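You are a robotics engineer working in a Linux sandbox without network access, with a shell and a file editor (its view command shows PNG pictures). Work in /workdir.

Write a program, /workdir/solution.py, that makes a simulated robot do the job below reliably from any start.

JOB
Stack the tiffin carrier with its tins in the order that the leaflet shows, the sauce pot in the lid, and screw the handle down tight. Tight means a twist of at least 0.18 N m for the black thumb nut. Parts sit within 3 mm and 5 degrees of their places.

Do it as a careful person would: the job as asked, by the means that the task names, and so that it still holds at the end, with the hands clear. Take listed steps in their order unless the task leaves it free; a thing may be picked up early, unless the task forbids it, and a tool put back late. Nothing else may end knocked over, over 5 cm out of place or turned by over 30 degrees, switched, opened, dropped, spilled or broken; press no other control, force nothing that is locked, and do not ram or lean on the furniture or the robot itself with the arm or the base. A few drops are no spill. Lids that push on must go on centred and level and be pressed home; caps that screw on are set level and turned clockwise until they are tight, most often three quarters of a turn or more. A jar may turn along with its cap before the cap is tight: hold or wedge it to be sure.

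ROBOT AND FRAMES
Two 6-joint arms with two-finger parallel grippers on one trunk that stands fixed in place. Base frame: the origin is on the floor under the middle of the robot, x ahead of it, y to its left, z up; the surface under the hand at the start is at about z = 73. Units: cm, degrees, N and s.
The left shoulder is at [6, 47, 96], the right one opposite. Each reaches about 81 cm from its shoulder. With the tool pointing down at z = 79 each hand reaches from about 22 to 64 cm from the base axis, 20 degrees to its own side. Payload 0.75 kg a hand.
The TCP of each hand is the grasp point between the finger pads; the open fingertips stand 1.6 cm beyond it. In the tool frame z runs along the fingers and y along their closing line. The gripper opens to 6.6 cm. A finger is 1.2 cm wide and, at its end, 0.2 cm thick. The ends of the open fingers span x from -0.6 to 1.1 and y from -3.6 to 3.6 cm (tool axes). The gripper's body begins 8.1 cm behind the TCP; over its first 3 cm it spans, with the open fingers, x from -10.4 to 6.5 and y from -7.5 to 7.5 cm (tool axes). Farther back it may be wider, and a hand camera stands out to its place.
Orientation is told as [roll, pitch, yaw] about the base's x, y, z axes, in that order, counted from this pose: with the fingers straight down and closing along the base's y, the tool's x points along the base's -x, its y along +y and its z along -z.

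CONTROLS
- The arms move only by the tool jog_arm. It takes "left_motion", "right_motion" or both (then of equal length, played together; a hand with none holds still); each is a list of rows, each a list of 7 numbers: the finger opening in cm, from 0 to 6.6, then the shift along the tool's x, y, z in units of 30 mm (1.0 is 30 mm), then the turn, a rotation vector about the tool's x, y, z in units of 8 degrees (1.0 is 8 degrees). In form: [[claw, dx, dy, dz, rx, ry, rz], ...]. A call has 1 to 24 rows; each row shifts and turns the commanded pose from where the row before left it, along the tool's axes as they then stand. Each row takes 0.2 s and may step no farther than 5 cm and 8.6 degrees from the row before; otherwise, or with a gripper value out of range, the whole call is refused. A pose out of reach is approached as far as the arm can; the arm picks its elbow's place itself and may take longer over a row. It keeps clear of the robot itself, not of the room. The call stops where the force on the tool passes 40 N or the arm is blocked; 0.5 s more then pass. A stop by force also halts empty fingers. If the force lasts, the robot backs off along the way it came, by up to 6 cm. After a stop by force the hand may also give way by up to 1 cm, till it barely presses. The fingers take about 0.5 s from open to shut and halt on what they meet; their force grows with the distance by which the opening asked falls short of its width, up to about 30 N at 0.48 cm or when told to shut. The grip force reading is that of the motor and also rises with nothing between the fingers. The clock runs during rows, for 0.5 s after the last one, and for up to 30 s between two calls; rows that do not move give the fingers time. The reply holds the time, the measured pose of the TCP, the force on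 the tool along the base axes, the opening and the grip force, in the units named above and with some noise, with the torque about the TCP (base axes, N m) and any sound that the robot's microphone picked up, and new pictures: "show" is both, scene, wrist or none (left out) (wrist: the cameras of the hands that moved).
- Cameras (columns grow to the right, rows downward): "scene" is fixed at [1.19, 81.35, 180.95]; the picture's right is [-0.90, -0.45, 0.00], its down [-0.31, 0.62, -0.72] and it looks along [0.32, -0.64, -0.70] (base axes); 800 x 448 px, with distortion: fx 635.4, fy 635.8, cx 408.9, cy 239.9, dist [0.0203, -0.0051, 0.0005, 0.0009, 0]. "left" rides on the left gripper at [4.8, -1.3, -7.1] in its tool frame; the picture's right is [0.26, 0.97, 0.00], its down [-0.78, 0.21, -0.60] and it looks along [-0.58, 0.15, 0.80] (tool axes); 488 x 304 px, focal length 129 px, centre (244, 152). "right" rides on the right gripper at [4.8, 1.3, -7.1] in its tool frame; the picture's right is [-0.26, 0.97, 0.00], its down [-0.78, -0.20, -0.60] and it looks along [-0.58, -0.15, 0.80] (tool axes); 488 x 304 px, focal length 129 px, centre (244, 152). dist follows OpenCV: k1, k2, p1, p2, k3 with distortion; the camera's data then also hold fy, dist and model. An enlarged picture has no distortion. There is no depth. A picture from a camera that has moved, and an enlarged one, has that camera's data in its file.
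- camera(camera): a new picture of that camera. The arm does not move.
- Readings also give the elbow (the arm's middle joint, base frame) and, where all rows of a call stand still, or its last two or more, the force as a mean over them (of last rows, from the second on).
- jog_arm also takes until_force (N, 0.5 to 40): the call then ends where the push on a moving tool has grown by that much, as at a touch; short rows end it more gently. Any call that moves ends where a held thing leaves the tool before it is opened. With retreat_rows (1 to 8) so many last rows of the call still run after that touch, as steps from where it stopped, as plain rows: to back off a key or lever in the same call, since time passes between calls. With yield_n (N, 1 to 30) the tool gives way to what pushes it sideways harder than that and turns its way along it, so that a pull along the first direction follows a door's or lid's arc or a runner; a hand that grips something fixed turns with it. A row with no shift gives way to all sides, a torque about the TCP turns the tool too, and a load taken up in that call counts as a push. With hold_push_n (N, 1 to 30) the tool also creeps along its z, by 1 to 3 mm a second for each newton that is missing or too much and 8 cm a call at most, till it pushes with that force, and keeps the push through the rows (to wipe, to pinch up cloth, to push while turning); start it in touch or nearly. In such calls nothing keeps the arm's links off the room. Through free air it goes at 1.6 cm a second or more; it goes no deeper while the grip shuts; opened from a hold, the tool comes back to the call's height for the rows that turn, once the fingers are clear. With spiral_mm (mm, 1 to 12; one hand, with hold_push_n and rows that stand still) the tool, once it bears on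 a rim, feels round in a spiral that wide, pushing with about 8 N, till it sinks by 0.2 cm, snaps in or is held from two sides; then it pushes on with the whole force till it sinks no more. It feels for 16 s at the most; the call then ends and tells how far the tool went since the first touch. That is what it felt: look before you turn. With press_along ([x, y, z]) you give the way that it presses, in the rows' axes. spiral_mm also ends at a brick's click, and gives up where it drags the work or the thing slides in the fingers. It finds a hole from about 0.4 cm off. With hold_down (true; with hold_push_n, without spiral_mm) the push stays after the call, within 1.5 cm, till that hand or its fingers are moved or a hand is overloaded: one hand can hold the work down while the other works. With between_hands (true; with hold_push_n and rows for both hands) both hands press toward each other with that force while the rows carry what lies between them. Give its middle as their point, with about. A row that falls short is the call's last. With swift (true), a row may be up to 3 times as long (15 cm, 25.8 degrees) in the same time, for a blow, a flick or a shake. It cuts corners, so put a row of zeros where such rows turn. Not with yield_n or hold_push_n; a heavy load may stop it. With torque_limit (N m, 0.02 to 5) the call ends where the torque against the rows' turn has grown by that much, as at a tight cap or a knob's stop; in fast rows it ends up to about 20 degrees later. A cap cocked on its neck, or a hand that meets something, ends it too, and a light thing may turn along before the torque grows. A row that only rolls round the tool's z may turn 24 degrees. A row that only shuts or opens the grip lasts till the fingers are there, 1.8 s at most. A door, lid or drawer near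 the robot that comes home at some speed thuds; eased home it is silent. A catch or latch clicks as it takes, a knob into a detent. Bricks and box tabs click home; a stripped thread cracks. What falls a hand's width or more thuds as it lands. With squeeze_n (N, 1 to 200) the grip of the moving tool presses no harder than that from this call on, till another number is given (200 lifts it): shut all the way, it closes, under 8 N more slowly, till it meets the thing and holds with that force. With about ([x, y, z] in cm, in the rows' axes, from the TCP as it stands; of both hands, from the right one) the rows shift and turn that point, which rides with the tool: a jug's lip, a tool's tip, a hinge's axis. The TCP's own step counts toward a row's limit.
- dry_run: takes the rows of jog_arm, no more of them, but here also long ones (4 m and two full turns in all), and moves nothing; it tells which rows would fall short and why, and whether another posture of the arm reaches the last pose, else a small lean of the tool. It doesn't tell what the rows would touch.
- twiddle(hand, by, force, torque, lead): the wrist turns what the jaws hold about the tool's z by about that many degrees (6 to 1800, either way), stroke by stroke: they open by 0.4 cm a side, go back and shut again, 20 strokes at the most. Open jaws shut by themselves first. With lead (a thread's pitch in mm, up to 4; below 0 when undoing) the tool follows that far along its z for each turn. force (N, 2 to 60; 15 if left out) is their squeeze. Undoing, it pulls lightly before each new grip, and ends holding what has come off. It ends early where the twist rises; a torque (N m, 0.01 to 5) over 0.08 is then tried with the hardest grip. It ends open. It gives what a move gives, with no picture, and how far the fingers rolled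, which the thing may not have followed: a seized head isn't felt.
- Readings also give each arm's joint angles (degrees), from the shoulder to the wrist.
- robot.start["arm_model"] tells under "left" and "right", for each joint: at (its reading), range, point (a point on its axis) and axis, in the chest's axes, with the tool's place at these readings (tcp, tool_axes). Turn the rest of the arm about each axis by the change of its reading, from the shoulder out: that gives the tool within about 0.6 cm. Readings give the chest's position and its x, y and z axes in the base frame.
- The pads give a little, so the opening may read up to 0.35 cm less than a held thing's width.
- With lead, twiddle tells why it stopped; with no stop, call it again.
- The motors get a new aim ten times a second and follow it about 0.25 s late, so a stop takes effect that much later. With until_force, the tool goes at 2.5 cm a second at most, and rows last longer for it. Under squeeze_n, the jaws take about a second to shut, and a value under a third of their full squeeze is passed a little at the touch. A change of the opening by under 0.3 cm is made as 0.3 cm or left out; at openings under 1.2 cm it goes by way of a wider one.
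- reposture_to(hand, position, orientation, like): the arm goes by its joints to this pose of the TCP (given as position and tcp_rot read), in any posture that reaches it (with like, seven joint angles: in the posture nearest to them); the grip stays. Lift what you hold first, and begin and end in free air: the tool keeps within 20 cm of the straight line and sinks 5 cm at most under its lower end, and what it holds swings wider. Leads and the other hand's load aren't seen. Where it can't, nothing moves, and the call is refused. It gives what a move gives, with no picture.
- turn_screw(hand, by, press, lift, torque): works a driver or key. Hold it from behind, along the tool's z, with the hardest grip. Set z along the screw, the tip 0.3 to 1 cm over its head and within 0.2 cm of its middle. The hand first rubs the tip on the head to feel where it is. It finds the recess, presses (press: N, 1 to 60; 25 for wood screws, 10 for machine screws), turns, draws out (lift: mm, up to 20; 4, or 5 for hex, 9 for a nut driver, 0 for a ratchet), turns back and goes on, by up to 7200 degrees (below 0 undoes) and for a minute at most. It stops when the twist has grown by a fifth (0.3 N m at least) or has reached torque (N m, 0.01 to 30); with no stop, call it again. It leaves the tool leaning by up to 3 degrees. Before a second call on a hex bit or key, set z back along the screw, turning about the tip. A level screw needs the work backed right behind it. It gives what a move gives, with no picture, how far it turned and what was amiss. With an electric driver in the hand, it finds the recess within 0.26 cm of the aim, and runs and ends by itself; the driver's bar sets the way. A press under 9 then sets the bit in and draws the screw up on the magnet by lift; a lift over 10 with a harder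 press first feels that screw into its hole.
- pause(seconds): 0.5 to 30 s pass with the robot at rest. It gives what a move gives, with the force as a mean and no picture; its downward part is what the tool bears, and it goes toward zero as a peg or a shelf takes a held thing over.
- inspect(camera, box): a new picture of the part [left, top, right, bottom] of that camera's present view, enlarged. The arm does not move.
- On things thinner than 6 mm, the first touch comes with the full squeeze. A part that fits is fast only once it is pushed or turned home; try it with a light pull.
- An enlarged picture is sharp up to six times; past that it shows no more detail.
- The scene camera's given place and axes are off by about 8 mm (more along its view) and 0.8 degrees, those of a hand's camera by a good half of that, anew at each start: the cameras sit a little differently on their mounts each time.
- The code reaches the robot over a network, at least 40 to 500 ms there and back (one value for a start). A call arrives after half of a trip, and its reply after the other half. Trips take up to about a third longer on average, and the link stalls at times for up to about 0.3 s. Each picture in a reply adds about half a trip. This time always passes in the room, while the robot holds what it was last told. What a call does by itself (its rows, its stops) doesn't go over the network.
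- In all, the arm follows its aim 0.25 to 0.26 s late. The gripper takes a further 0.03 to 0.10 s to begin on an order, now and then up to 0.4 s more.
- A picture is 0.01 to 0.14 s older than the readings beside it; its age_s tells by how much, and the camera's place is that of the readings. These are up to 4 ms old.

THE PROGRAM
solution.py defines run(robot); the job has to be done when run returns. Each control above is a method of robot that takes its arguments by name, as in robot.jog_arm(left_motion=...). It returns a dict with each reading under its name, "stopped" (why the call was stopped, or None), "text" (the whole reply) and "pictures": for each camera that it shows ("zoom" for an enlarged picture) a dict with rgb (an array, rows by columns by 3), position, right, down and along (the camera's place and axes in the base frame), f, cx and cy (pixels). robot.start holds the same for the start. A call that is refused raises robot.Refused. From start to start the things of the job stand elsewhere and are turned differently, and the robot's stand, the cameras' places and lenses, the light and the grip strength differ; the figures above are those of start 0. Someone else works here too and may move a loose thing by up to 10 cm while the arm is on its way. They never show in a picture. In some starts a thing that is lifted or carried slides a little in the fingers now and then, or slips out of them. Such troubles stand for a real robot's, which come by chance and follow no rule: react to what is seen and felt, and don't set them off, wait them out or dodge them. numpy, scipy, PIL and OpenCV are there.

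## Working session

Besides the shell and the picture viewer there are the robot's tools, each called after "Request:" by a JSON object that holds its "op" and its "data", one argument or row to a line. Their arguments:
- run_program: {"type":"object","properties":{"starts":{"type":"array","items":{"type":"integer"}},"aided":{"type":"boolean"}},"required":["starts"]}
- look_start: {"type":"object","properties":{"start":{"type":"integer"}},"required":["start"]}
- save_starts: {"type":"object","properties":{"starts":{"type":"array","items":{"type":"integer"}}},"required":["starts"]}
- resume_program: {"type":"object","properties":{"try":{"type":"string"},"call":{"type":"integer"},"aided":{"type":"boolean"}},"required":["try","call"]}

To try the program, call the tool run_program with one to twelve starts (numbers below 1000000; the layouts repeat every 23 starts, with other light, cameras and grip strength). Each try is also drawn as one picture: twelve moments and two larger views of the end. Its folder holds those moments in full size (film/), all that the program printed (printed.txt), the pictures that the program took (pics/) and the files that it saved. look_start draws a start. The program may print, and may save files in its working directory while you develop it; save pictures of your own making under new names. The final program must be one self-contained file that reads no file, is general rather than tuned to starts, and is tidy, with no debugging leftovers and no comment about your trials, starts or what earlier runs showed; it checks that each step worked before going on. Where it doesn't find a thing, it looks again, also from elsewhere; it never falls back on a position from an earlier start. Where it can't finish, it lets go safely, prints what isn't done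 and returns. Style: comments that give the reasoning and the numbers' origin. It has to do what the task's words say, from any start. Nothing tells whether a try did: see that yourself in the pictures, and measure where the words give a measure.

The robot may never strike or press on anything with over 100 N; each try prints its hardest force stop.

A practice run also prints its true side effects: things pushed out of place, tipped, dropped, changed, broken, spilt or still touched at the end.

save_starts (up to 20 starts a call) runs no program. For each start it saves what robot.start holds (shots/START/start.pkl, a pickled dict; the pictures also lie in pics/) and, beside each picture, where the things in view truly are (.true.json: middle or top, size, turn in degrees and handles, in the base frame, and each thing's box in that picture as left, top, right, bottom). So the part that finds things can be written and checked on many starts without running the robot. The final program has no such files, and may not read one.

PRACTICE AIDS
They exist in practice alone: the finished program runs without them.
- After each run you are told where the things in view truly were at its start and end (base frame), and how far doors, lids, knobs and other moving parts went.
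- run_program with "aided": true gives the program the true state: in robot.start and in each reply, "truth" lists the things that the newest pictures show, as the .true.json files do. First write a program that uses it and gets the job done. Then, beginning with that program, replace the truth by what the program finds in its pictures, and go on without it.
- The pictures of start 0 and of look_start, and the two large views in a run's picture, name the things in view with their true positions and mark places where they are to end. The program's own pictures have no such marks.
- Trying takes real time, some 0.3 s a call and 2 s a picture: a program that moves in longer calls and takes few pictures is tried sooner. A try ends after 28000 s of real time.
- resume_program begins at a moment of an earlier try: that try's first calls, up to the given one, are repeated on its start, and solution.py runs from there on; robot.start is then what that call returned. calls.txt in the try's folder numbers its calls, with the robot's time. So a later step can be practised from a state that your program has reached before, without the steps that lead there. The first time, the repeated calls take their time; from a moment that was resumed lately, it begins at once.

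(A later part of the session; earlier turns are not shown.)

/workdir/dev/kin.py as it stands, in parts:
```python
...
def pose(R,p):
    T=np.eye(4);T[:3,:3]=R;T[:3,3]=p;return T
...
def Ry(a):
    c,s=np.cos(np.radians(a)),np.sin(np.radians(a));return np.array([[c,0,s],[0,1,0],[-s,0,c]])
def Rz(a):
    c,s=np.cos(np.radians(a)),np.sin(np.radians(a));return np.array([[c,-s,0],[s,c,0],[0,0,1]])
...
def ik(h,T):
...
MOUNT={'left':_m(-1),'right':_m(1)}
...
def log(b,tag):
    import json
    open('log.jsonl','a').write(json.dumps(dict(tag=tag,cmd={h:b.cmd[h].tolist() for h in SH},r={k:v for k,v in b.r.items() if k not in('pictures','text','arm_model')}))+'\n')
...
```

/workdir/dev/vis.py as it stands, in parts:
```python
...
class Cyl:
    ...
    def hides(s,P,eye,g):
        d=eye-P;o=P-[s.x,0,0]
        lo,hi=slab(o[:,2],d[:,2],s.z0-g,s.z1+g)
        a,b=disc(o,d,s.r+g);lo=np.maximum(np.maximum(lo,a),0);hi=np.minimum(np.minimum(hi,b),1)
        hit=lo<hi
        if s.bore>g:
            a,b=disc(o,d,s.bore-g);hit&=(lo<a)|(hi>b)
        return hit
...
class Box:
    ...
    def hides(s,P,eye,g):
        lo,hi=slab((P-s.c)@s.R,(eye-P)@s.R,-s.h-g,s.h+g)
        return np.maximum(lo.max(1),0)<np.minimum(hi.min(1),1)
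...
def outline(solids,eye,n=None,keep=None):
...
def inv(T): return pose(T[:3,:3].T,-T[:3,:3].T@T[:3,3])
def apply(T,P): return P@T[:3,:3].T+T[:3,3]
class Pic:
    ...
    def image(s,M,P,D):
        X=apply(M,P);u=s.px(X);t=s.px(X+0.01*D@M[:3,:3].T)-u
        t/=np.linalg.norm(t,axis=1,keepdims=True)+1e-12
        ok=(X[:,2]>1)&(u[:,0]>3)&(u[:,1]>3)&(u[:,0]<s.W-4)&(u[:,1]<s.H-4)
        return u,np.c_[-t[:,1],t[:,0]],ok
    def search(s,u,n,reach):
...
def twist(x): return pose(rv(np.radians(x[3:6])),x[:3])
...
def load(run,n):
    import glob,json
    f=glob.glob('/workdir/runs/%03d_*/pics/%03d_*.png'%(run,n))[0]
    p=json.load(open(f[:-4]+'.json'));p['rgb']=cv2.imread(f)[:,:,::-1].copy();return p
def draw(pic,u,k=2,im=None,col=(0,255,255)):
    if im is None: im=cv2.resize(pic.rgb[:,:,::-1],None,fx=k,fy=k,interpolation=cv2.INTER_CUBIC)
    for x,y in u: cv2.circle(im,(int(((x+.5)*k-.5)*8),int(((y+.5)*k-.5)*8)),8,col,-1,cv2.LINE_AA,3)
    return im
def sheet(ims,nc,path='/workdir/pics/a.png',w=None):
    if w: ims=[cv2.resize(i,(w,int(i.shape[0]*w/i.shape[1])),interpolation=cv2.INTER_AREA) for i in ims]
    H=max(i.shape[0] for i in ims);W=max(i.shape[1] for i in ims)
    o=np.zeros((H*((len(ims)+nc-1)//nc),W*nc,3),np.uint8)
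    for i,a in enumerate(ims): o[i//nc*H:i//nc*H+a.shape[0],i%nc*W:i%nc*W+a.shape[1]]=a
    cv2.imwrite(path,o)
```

View /workdir/pics/a.png

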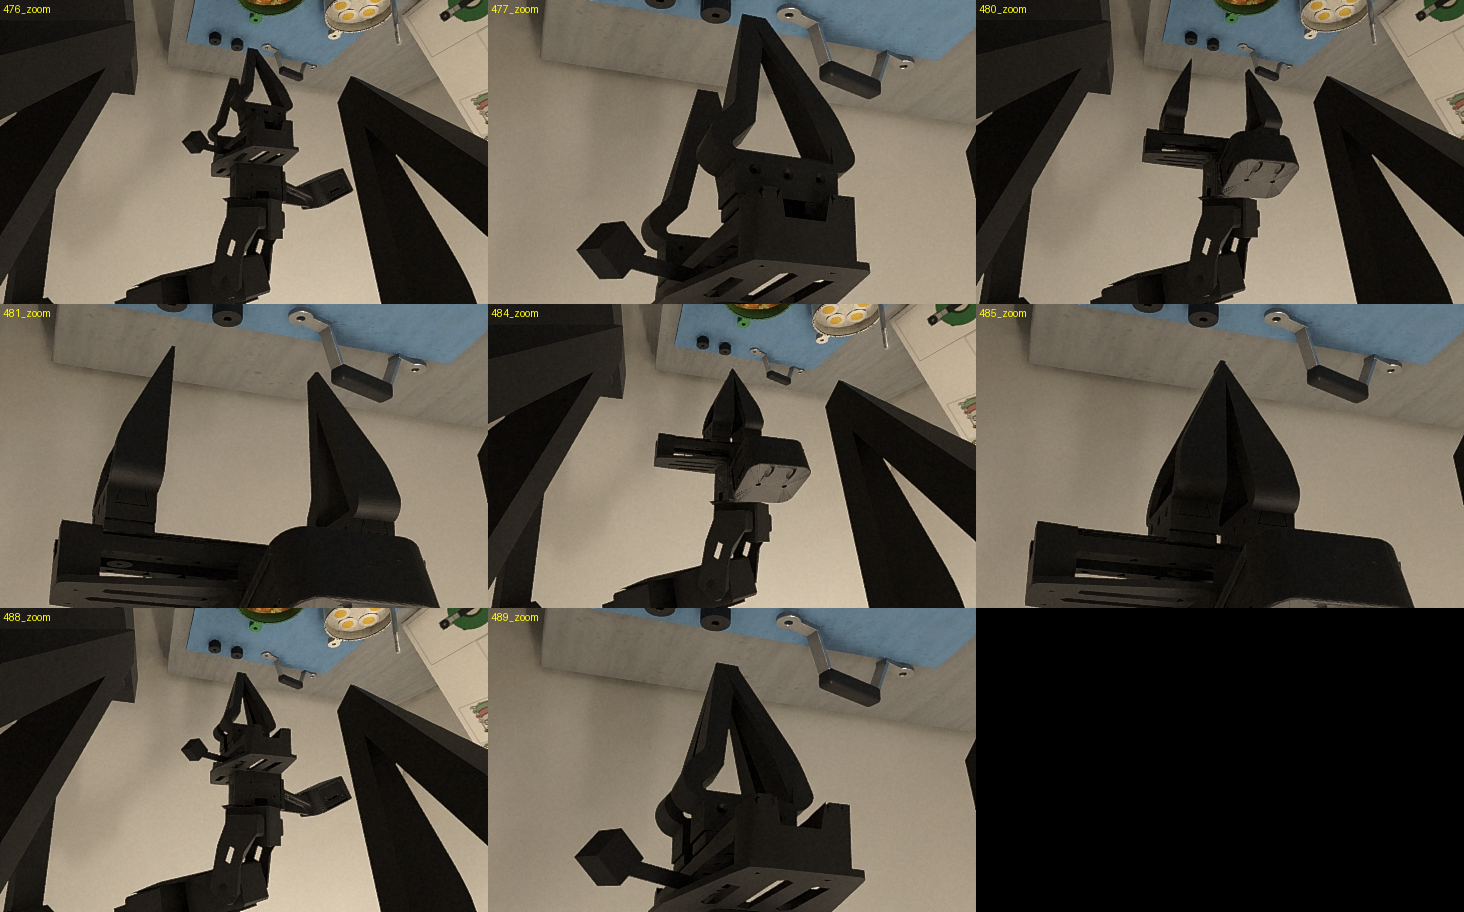

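```bash
cd /workdir/dev; cat >> vis.py <<'E'
def ears(z0,z1,x0=5.4,e='x'):
    return [o for s in (1,-1) for o in (Cyl(1.095,z0,z1,x=7.4*s,bore=.368),Box((s*x0,s*6.8),(-.695,.695),(z0,z1),edges=e))]
def _handle():
    S=[Box((-3.1,3.1),(-.82,.82),(3.85,5.0))]+ears(0,.41,4.65)
    for s in (1,-1):
        a=np.array([4.62,.2]);b=np.array([2.87,4.2]);m=(a+b)/2;L=np.linalg.norm(a-b)/2
        S.append(Box((s*m[0]-L,s*m[0]+L),(-.69,.69),(m[1]-.2,m[1]+.2),R=Ry(s*np.degrees(np.arctan2(b[1]-a[1],a[0]-b[0]))),edges='x'))
    return S
SHAPES=dict(tin=[Cyl(5.49,.2,3.6,bore=5.2,edges='tbs'),Cyl(5.25,0,2.0,edges='')]+ears(2.28,3.3),
 lid=[Cyl(5.59,.12,.42),Cyl(2.6,.3,1.6,bore=2.27,edges='tsh')]+ears(.13,.9,5.42,'xy'),
 handle=_handle(),nut=[Cyl(1.3,.6,2.,bore=.32),Cyl(.78,0,.7,edges='bs')],
 pot=[Cyl(2.2,0,2.6,edges='bs'),Cyl(2.23,2.09,2.6,edges='tb'),Cyl(2.13,1,2.7,edges='t')],
 frame=[Cyl(5.6,.4,.8,edges='t'),Box((-8.5,8.5),(-1.1,1.1),(.4,.8),edges='xy')]+[Cyl(.3,.7,18.5,x=s*7.4,edges='ts') for s in (1,-1)],
 board=[Box((-44,44),(-17,17),(0,.8),edges='xy')])
def truth_things(things):
    out=[]
    for t in things:
        k=[k for k in ('tin','lid','handle','nut','pot','frame','board') if t['name'].endswith(k)]
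        if k: out.append((k[0],pose(Rz(t['yaw']),t['centre'][:2]+[t['centre'][2]-t['size'][2]/2])))
    return out
def darkmask(pic):
    m=(cv2.blur(pic.rgb,(3,3)).max(2)<55).astype(np.uint8)
    m=cv2.morphologyEx(m,cv2.MORPH_OPEN,np.ones((3,3),np.uint8))
    n,lab,st,_=cv2.connectedComponentsWithStats(m)
    return cv2.dilate((st[:,4]>1500)[lab].astype(np.uint8)*m,np.ones((9,9),np.uint8))>0
def world_edges(things,eye):
    PP,DD=[],[]
    for k,T in things:
        P,D,_=outline(SHAPES[k],apply(inv(T),eye));P=apply(T,P);D=D@T[:3,:3].T;ok=np.ones(len(P),bool)
        for k2,T2 in things:
            if T2 is T or k2=='board': continue
            for s in SHAPES[k2]: ok&=~s.hides(apply(inv(T2),P),apply(inv(T2),eye),0.)
        PP.append(P[ok]);DD.append(D[ok])
    return np.vstack(PP),np.vstack(DD)
def fit_camera(pic,things,C):
    mask=darkmask(pic);P,D=world_edges(things,C[:3,3])
    def vis(C):
        u,n,ok=pic.image(inv(C),P,D);i=np.where(ok)[0];i=i[~mask[u[i,1].astype(int),u[i,0].astype(int)]]
        _,j=np.unique((u[i]//2).astype(int),axis=0,return_index=True);i=i[j]
        return i,u[i],n[i]
    best=(0,)
    for rx in np.arange(-4,4.1,2):
      for ry in np.arange(-4,4.1,2):
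        for rz in np.arange(-4,4.1,2):
            C1=C@twist(np.array([0,0,0,rx,ry,rz]));i,u,n=vis(C1);d,w=pic.search(u,n,3);sc=(w*np.exp(-d*d/8)).mean()
            if sc>best[0]: best=(sc,C1)
    C=best[1]
    for reach in (6,6,5,4,3,3,2,2,2,2):
        i,u,n=vis(C);d,w=pic.search(u,n,reach);X=apply(inv(C),P[i])
        a=np.c_[n,-(n*X[:,:2]).sum(1)/X[:,2]]*pic.f/X[:,2:]
        J=-np.c_[a,np.cross(X,a)*np.pi/180];x=np.zeros(6)
        for _ in range(4):
            W=w/(1+((d-J@x)/(reach/6))**2);x=np.linalg.solve((J.T*W)@J+np.eye(6)*1,(J.T*W)@d)
        C=C@twist(x)
    i,u,n=vis(C)
    return C,((np.abs(d)<.6)&(w>0)).mean(),u,np.linalg.inv((J.T*W)@J)
E
cat > cal.py <<'E'
from vis import *
import json,glob,pickle,sys
np.set_printoptions(precision=2,suppress=True,linewidth=200)
run=int(sys.argv[1]);d=glob.glob('/workdir/runs/%03d_*'%run)[0];st=int(d.split('start')[-1])
things=truth_things(json.load(open(f'/workdir/shots/{st%23}/pics/000_scene.true.json'))['things'])
L=[json.loads(l) for l in open(d+'/log.jsonl')];L=[l for l in L if l['tag']=='cal']
fs=[f for f in sorted(glob.glob(d+'/pics/*.png')) if 'zoom' not in f and '/000' not in f]
out=[];ims=[]
for f,l in zip(fs,L):
    h=f.split('_')[-1][:-4];pic=Pic(load(run,int(f.split('/')[-1][:3])))
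    C,q,u,cov=fit_camera(pic,things,pic.C);ims.append(draw(pic,u,1.5));Tr=pic.C@inv(MOUNT[h]);Tt=C@inv(MOUNT[h])
    print(h,'%.2f'%q,ik(h,Tr).round(0),'tcp err',Tt[:3,3]-Tr[:3,3],'rot',np.degrees(Rot.from_matrix(Tt[:3,:3]@Tr[:3,:3].T).as_rotvec()))
    out.append(dict(h=h,C=C,Cr=pic.C,q=q,r=l['r'],cov=cov,cmd=l['cmd'][h]))
pickle.dump(out,open(f'cal{run}.pkl','wb'));sheet(ims[:4]+ims[-2:],2)
E
time python3 cal.py 7
```

```text
right 0.79 [ 21.  12. 105.   6.  54. 128.] tcp err [0.34 0.01 0.17] rot [-0.42  0.61 -1.49]
right 0.82 [ 50.   2. 129. -54.  25.  64.] tcp err [-0.23  0.2   0.01] rot [ 0.83  0.03 -1.3 ]
right 0.62 [ 27.  13. 106.  28.  52. -75.] tcp err [-0.1   0.11  0.3 ] rot [-1.24  1.56 -1.26]
right 0.77 [ 30.  16. 109. -13.  30.  29.] tcp err [-0.26  0.24  0.04] rot [ 0.36  0.18 -1.38]
right 0.84 [ 77.  12. 117. -44.  62. 115.] tcp err [-0.1   0.45  0.18] rot [ 1.12 -0.87 -1.32]
right 0.79 [ 32.  16. 103.  -1.  63. -36.] tcp err [-0.18 -0.1   0.17] rot [-0.66 -0.04 -1.64]
right 0.82 [ 48.  30.  63.  -1.  85. -28.] tcp err [-0.21 -0.19  0.19] rot [-0.51 -0.2  -1.91]
right 0.81 [  3.   4. 115.  29.  49. -98.] tcp err [-0.28 -0.17  0.05] rot [-0.24  1.41 -1.15]
right 0.82 [  22.   56.   38.   31.   89. -118.] tcp err [-0.01 -0.34 -0.13] rot [-1.44  1.06 -1.41]
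right 0.89 [  12.   39.   63.   22.   84. -130.] tcp err [-0.02 -0.35 -0.07] rot [-1.18  1.08 -1.54]
right 0.82 [  10.   15.  104.   23.   58. -104.] tcp err [-0.26 -0.27  0.03] rot [-0.65  0.98 -1.35]
right 0.84 [ 23.  34.  61.  -0.  84. -80.] tcp err [-0.09 -0.22  0.12] rot [-0.89  0.3  -1.91]
right 0.78 [30. 23. 83.  0. 75. 75.] tcp err [0.14 0.2  0.22] rot [-0.64  0.07 -1.7 ]
right 0.80 [ 40.   7. 117. -21.  38.  49.] tcp err [-0.17  0.23  0.09] rot [ 0.28 -0.04 -1.46]
right 0.80 [   2.    6.  112.   23.   65. -121.] tcp err [-0.18 -0.36  0.12] rot [-0.87  1.18 -1.31]
right 0.79 [ 57.   3. 112. -15.  51.  32.] tcp err [-0.17  0.07  0.14] rot [ 0.19  0.02 -1.66]
right 0.73 [ 21.  -1. 119.  10.  39. -47.] tcp err [-0.32 -0.03  0.2 ] rot [-0.12  1.04 -1.48]
right 0.77 [ 28.   5. 108.   0.  68.   3.] tcp err [-0.09  0.15  0.23] rot [-0.76  0.17 -1.69]
right 0.75 [ 46.  20.  98.   3.  53. -15.] tcp err [-0.26 -0.08  0.12] rot [-0.34  0.12 -1.49]
right 0.78 [38. 29. 78.  5. 77. 16.] tcp err [-0.09  0.16  0.21] rot [-0.89  0.05 -1.71]
right 0.84 [40. 24. 85.  6. 71. 64.] tcp err [0.03 0.27 0.25] rot [-0.83  0.15 -1.76]
right 0.81 [  32.   29.   66.   -2.   83. -158.] tcp err [ 0.27 -0.27  0.21] rot [-0.66 -0.02 -1.94]
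left 0.78 [  21.   52.   55.   39.   83. -143.] tcp err [-0.36 -0.44  0.58] rot [ 0.07 -0.15  2.31]
left 0.81 [ 36.  39.  69.   1.  73. -20.] tcp err [ 0.3  -0.6   0.17] rot [-0.95 -0.12  2.01]
left 0.76 [ 58.  35.  69. -14.  75.  64.] tcp err [ 0.18 -0.11  0.14] rot [-1.8   0.55  1.64]
left 0.83 [ 34.  27.  82.  35.  64. -79.] tcp err [ 0.13 -0.57  0.66] rot [-0.25  0.57  2.16]
left 0.75 [ 62.  38.  59. -11.  76.  44.] tcp err [ 0.17 -0.32  0.19] rot [-1.67  0.64  1.57]
left 0.78 [ 47.  37.  61.  -4.  90. -40.] tcp err [-0.04 -0.84  0.01] rot [-0.84 -0.04  1.72]
left 0.82 [51. 28. 78. -1. 68. 10.] tcp err [ 0.3  -0.54  0.22] rot [-1.19  0.53  1.88]
left 0.83 [54. 31. 73. -4. 70. 11.] tcp err [ 0.24 -0.54  0.21] rot [-1.29  0.53  1.81]
left 0.72 [ 62.  42.  63. -18.  72.  48.] tcp err [ 0.18 -0.28  0.19] rot [-1.77  0.64  1.53]
left 0.83 [51. 32. 76. -1. 64. 12.] tcp err [ 0.27 -0.48  0.22] rot [-1.28  0.5   1.84]
left 0.76 [ 27.  25.  80.  23.  63. -96.] tcp err [-0.09 -0.65  0.52] rot [-0.66  0.04  2.15]
left 0.76 [ 70.  37.  76. -34.  66.  83.] tcp err [ 0.   -0.1   0.22] rot [-2.08  1.    1.25]
left 0.76 [ 52.  38.  51. -10.  94. 100.] tcp err [-0.14  0.28  0.27] rot [-1.93  0.03  1.32]
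left 0.76 [ 41.  26.  85.   0.  71. -92.] tcp err [-0.42 -0.87  0.18] rot [-0.75 -0.31  1.98]
left 0.76 [ 35.  17.  82.   2.  81. -76.] tcp err [-0.14 -0.87  0.27] rot [-0.67 -0.13  1.87]
left 0.84 [  26.   36.   83.   47.   49. -113.] tcp err [ 0.11 -0.34  0.61] rot [-0.31  0.56  2.39]
left 0.82 [ 46.  29.  65.   5.  79. 145.] tcp err [-0.53  0.22  0.19] rot [-1.78 -0.15  1.89]
left 0.87 [ 46.  21. 113. -52.  14.  41.] tcp err [-0.05 -0.41  0.52] rot [-1.81  1.2   1.37]
left 0.81 [ 39.  26.  81.  -1.  58. -24.] tcp err [ 0.25 -0.64  0.48] rot [-1.2   0.49  1.9 ]
left 0.76 [ 65.  31.  71. -17.  75.  67.] tcp err [ 0.12 -0.15  0.19] rot [-1.88  0.72  1.5 ]
left 0.83 [ 41.  22.  82.   3.  70. -22.] tcp err [ 0.21 -0.63  0.31] rot [-1.03  0.24  1.9 ]
left 0.78 [  17.   33.   73.   38.   72. -119.] tcp err [-0.1  -0.46  0.67] rot [-0.18  0.06  2.25]
real	0m17.074s
user	0m17.156s
sys	0m0.112s
```

View /workdir/pics/a.png

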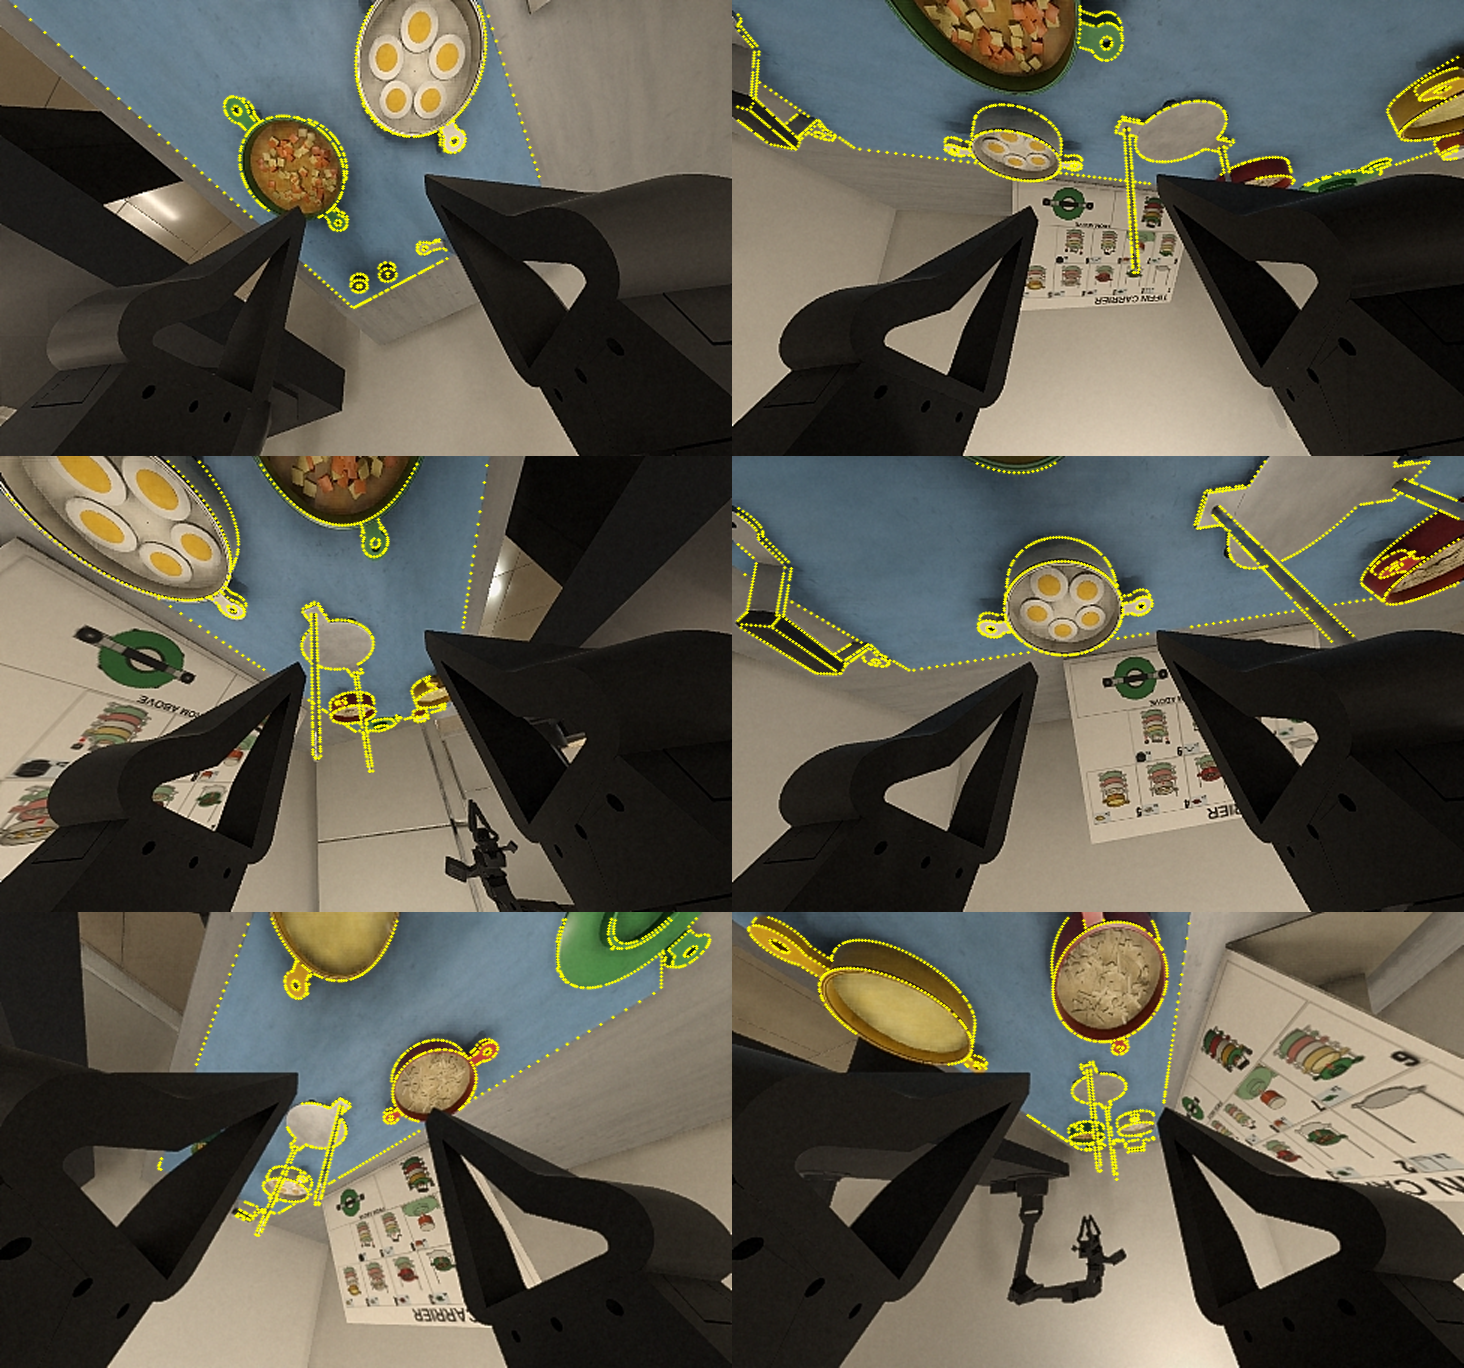

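```bash
cd /workdir; ls; ls dev runs; cat dev/kin.py
```

```text
dev
pics
runs
shots
solution.py
start0
dev:
bl.py
cal.py
cal7.pkl
dims.py
fr.py
kin.py
mont.py
vis.py

runs:
003_start4
004_start4
005_start4
006_start5
007_start5
import numpy as np
from scipy.spatial.transform import Rotation as Rot
R0=np.diag([-1.,1.,-1.])
def rv(v): return Rot.from_rotvec(v).as_matrix()
def rpy(r): return Rot.from_euler('xyz',r,degrees=True).as_matrix()@R0
def pose(R,p):
    T=np.eye(4);T[:3,:3]=R;T[:3,3]=p;return T
def read_pose(r,h): return pose(rpy(r[h+'_tcp_rot']),r[h+'_position'])
def rows_to(A,B,claw,step=2.0,turn=6.0,nmin=1):
    d=B[:3,3]-A[:3,3]; w=Rot.from_matrix(A[:3,:3].T@B[:3,:3]).as_rotvec()
    n=max(nmin,int(np.ceil(np.linalg.norm(d)/step)),int(np.ceil(np.degrees(np.linalg.norm(w))/turn)))
    rows=[]
    for i in range(n):
        R=A[:3,:3]@rv(w*i/n)
        rows.append([claw]+list(map(float,R.T@d/n/3))+list(map(float,np.degrees(w)/n/8)))
    return rows
def Rx(a):
    c,s=np.cos(np.radians(a)),np.sin(np.radians(a));return np.array([[1,0,0],[0,c,-s],[0,s,c]])
def Ry(a):
    c,s=np.cos(np.radians(a)),np.sin(np.radians(a));return np.array([[c,0,s],[0,1,0],[-s,0,c]])
def Rz(a):
    c,s=np.cos(np.radians(a)),np.sin(np.radians(a));return np.array([[c,-s,0],[s,c,0],[0,0,1]])
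SH={'left':np.array([6,47,96.]),'right':np.array([6,-47,96.])}
SG={'left':np.array([-1,1,1,-1,1,-1.]),'right':np.ones(6)}
RT=Ry(-90)@R0
def fk(h,q,full=False):
    q=np.array(q,float)*SG[h]
    R1=Rz(q[0]);R2=R1@Ry(q[1]); e=SH[h]+R2@[6,0,30.]
    R3=R2@Ry(q[2]-90); w=e+R3@[30.,0,0]
    R4=R3@Rx(q[3]);R5=R4@Ry(q[4]);R6=R5@Rx(q[5])
    T=pose(R6@RT,w+R6@[20.,0,0])
    if full: return T,[SH[h],SH[h],e,w,w,w],[R1[:,2],R2[:,1],R3[:,1],R4[:,0],R5[:,1],R6[:,0]]
    return T
def ik(h,T):
    R6=T[:3,:3]@RT.T; w=T[:3,3]-20*R6[:,0]-SH[h]
    r=np.hypot(w[0],w[1]); d=np.hypot(r,w[2]); a=np.hypot(6,30)
    if d>a+30: return None
    q1=np.degrees(np.arctan2(w[1],w[0]))
    el=np.degrees(np.arctan2(w[2],r)+np.arccos((a*a+d*d-900)/(2*a*d)))
    q2=90-el-np.degrees(np.arctan2(6,30))
    q3=np.degrees(np.pi-np.arccos((a*a+900-d*d)/(60*a))+np.arctan2(6,30))
    M=(Rz(q1)@Ry(q2+q3-90)).T@R6
    q5=np.degrees(np.arccos(np.clip(M[0,0],-1,1))); q4=np.degrees(np.arctan2(M[1,0],-M[2,0])); q6=np.degrees(np.arctan2(M[0,1],M[0,2]))
    return np.array([q1,q2,q3,q4,q5,q6])*SG[h]
def q_of(r,h):
    q=r[h+'_joint angles'];return np.array(q[:2]+q[3:])
def look_pose(h,cam,at,up=(0,0,1)):
    "tool pose that puts the hand camera at cam looking at 'at' with the picture's down toward up"
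    a=np.array(at,float)-cam;a/=np.linalg.norm(a); d=np.array(up,float);d=d-a*(d@a);d/=np.linalg.norm(d)
    C=pose(np.c_[np.cross(d,a),d,a],cam)
    return C@np.linalg.inv(MOUNT[h])
def _m(s):
    R=np.array([[-0.26*s,0.97,0],[-0.78,-0.205*s,-0.6],[-0.58,-0.155*s,0.8]]).T
    u,_,v=np.linalg.svd(R);return pose(u@v,[4.8,1.3*s,-7.1])
MOUNT={'left':_m(-1),'right':_m(1)}
def cam_pose(p): 
    R=np.c_[p['right'],p['down'],p['along']];u,_,v=np.linalg.svd(R);return pose(u@v,p['position'])
def proj(p,X):
    c=(np.atleast_2d(X)-p['position'])@np.c_[p['right'],p['down'],p['along']]
    return np.c_[p['cx']+p['f']*c[:,0]/c[:,2],p['cy']+p['f']*c[:,1]/c[:,2]]
class Bot:
    def __init__(s,robot):
        s.rb=robot;s.r=robot.start;s.cmd={h:read_pose(s.r,h) for h in SH};s.claw={h:6.6 for h in SH};s.pic=dict(robot.start['pictures'])
    def show(s,tag,h):
        r=s.r;print(tag,r['time'],r[h+'_position'],r[h+'_tcp_rot'],'F',r[h+'_ft_force'],r[h+'_ft_torque'],q_of(r,h),r[h+'_finger_gap'],r[h+'_grip_force'],r['stopped'])
    def jog(s,h,rows,**k):
        for i in range(0,len(rows),24):
            s.r=s.rb.jog_arm(**{h+'_motion':rows[i:i+24]},**k)
            s.pic.update(s.r['pictures'])
            if s.r['stopped']: return False
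        return True
    def go(s,h,T,step=2.,turn=6.,**k):
        ok=s.jog(h,rows_to(s.cmd[h],T,s.claw[h],step,turn),**k)
        s.cmd[h]=T.copy() if ok else read_pose(s.r,h)
        return ok
    def shift(s,h,d,**k):
        T=s.cmd[h].copy();T[:3,3]+=d;return s.go(h,T,**k)
    def grip(s,h,c,n=3,**k):
        s.claw[h]=c;s.jog(h,[[c,0,0,0,0,0,0]]*n,**k)
    def cam(s,c):
        r=s.rb.camera(camera=c);s.pic.update(r['pictures']);return s.pic[c]
    def zoom(s,c,X,z=6):
        p=s.pic[c]
        if c!='scene':
            C=read_pose(s.r,c)@MOUNT[c];p=dict(p,position=C[:3,3],right=C[:3,0],down=C[:3,1],along=C[:3,2])
        u,v=proj(p,X)[0];H,W=p['rgb'].shape[:2];w,h=W/z/2,H/z/2
        u=np.clip(u,w,W-w);v=np.clip(v,h,H-h)
        return s.rb.inspect(camera=c,box=[float(u-w),float(v-h),float(u+w),float(v+h)])['pictures']['zoom']
def view(h,at,az,el,dist,off=20):
    "camera at azimuth az, elevation el from 'at'; 'at' lies off degrees above the picture's middle"
    at=np.array(at,float);cam=at+dist*(Rz(az)@Ry(-el)@[1,0,0])
    a=-(Rz(az)@Ry(-(el-off))@[1,0,0]);up=Rz(az)@Ry(-(el-off))@[0,0,1]
    return look_pose(h,cam,cam+a,up)
def hop(b,h,T,z=100):
    A=b.cmd[h].copy()
    if np.linalg.norm(A[:3,3]-T[:3,3])>3:
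        A[2,3]=max(A[2,3],z);B=T.copy();B[2,3]=max(B[2,3],z)
        b.go(h,A,step=3);b.go(h,B,step=3,turn=8)
    b.go(h,T,step=2)
def log(b,tag):
    import json
    open('log.jsonl','a').write(json.dumps(dict(tag=tag,cmd={h:b.cmd[h].tolist() for h in SH},r={k:v for k,v in b.r.items() if k not in('pictures','text','arm_model')}))+'\n')
LO=np.array([-170,-100,16,-168,12,-168.]);HI=np.array([170,66,172,168,102,168.])
def okq(q): return q is not None and (q>LO).all() and (q<HI).all()
BALLS=np.array([[.25,3.3,1,.8],[.25,-3.3,1,.8],[.3,4.3,-2.5,1.8],[.3,-4.3,-2.5,1.8],[0,5,-6,2.3],[0,-5,-6,2.3],[0,5,-9.6,4],[0,-5,-9.6,4],[0,0,-9.6,4],[4.8,0,-8,2.6],[-8.2,0,-10.5,3.3],[0,0,-14,4],[0,0,-19,4]])
def freeq(h,q,rods):
    T=fk(h,q);P=BALLS[:,:3]@T[:3,:3].T+T[:3,3];r=BALLS[:,3]
    if (P[:,2]-r<79.5).any() or (P[:,0]+r>66).any() or ((P[:,0]-r<24)&(P[:,2]-r<86)).any() or (np.abs(P[:,1])+r>56).any(): return False
    for c in rods:
        if ((np.hypot(P[:,0]-c[0],P[:,1]-c[1])<r+2.5)&(P[:,2]-r<94.5)).any(): return False
    return True
def jpath(h,q0,q1):
    n=1
    while True:
        Q=[q0+(q1-q0)*i/n for i in range(n+1)];Ts=[fk(h,q) for q in Q]
        if all(len(rows_to(a,b,0,3.0,7.5))==1 for a,b in zip(Ts,Ts[1:])): return Q,Ts
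        n+=1+n//6
def jgo(b,h,q1,rods=None,**k):
    q0=ik(h,b.cmd[h]);Q,Ts=jpath(h,q0,q1)
    if rods is not None and not all(freeq(h,q,rods) for q in Q[1:]): return False
    b.jog(h,[rows_to(a,c,b.claw[h],3.,7.5)[0] for a,c in zip(Ts,Ts[1:])],**k);b.cmd[h]=Ts[-1]
    e=np.linalg.norm(read_pose(b.r,h)[:3,3]-b.cmd[h][:3,3])
    if e>1.5 or b.r['stopped'] or 'short' in b.r['text']:
        print('OFF',e,q0,q1,b.r['text']);raise SystemExit
    return True
```

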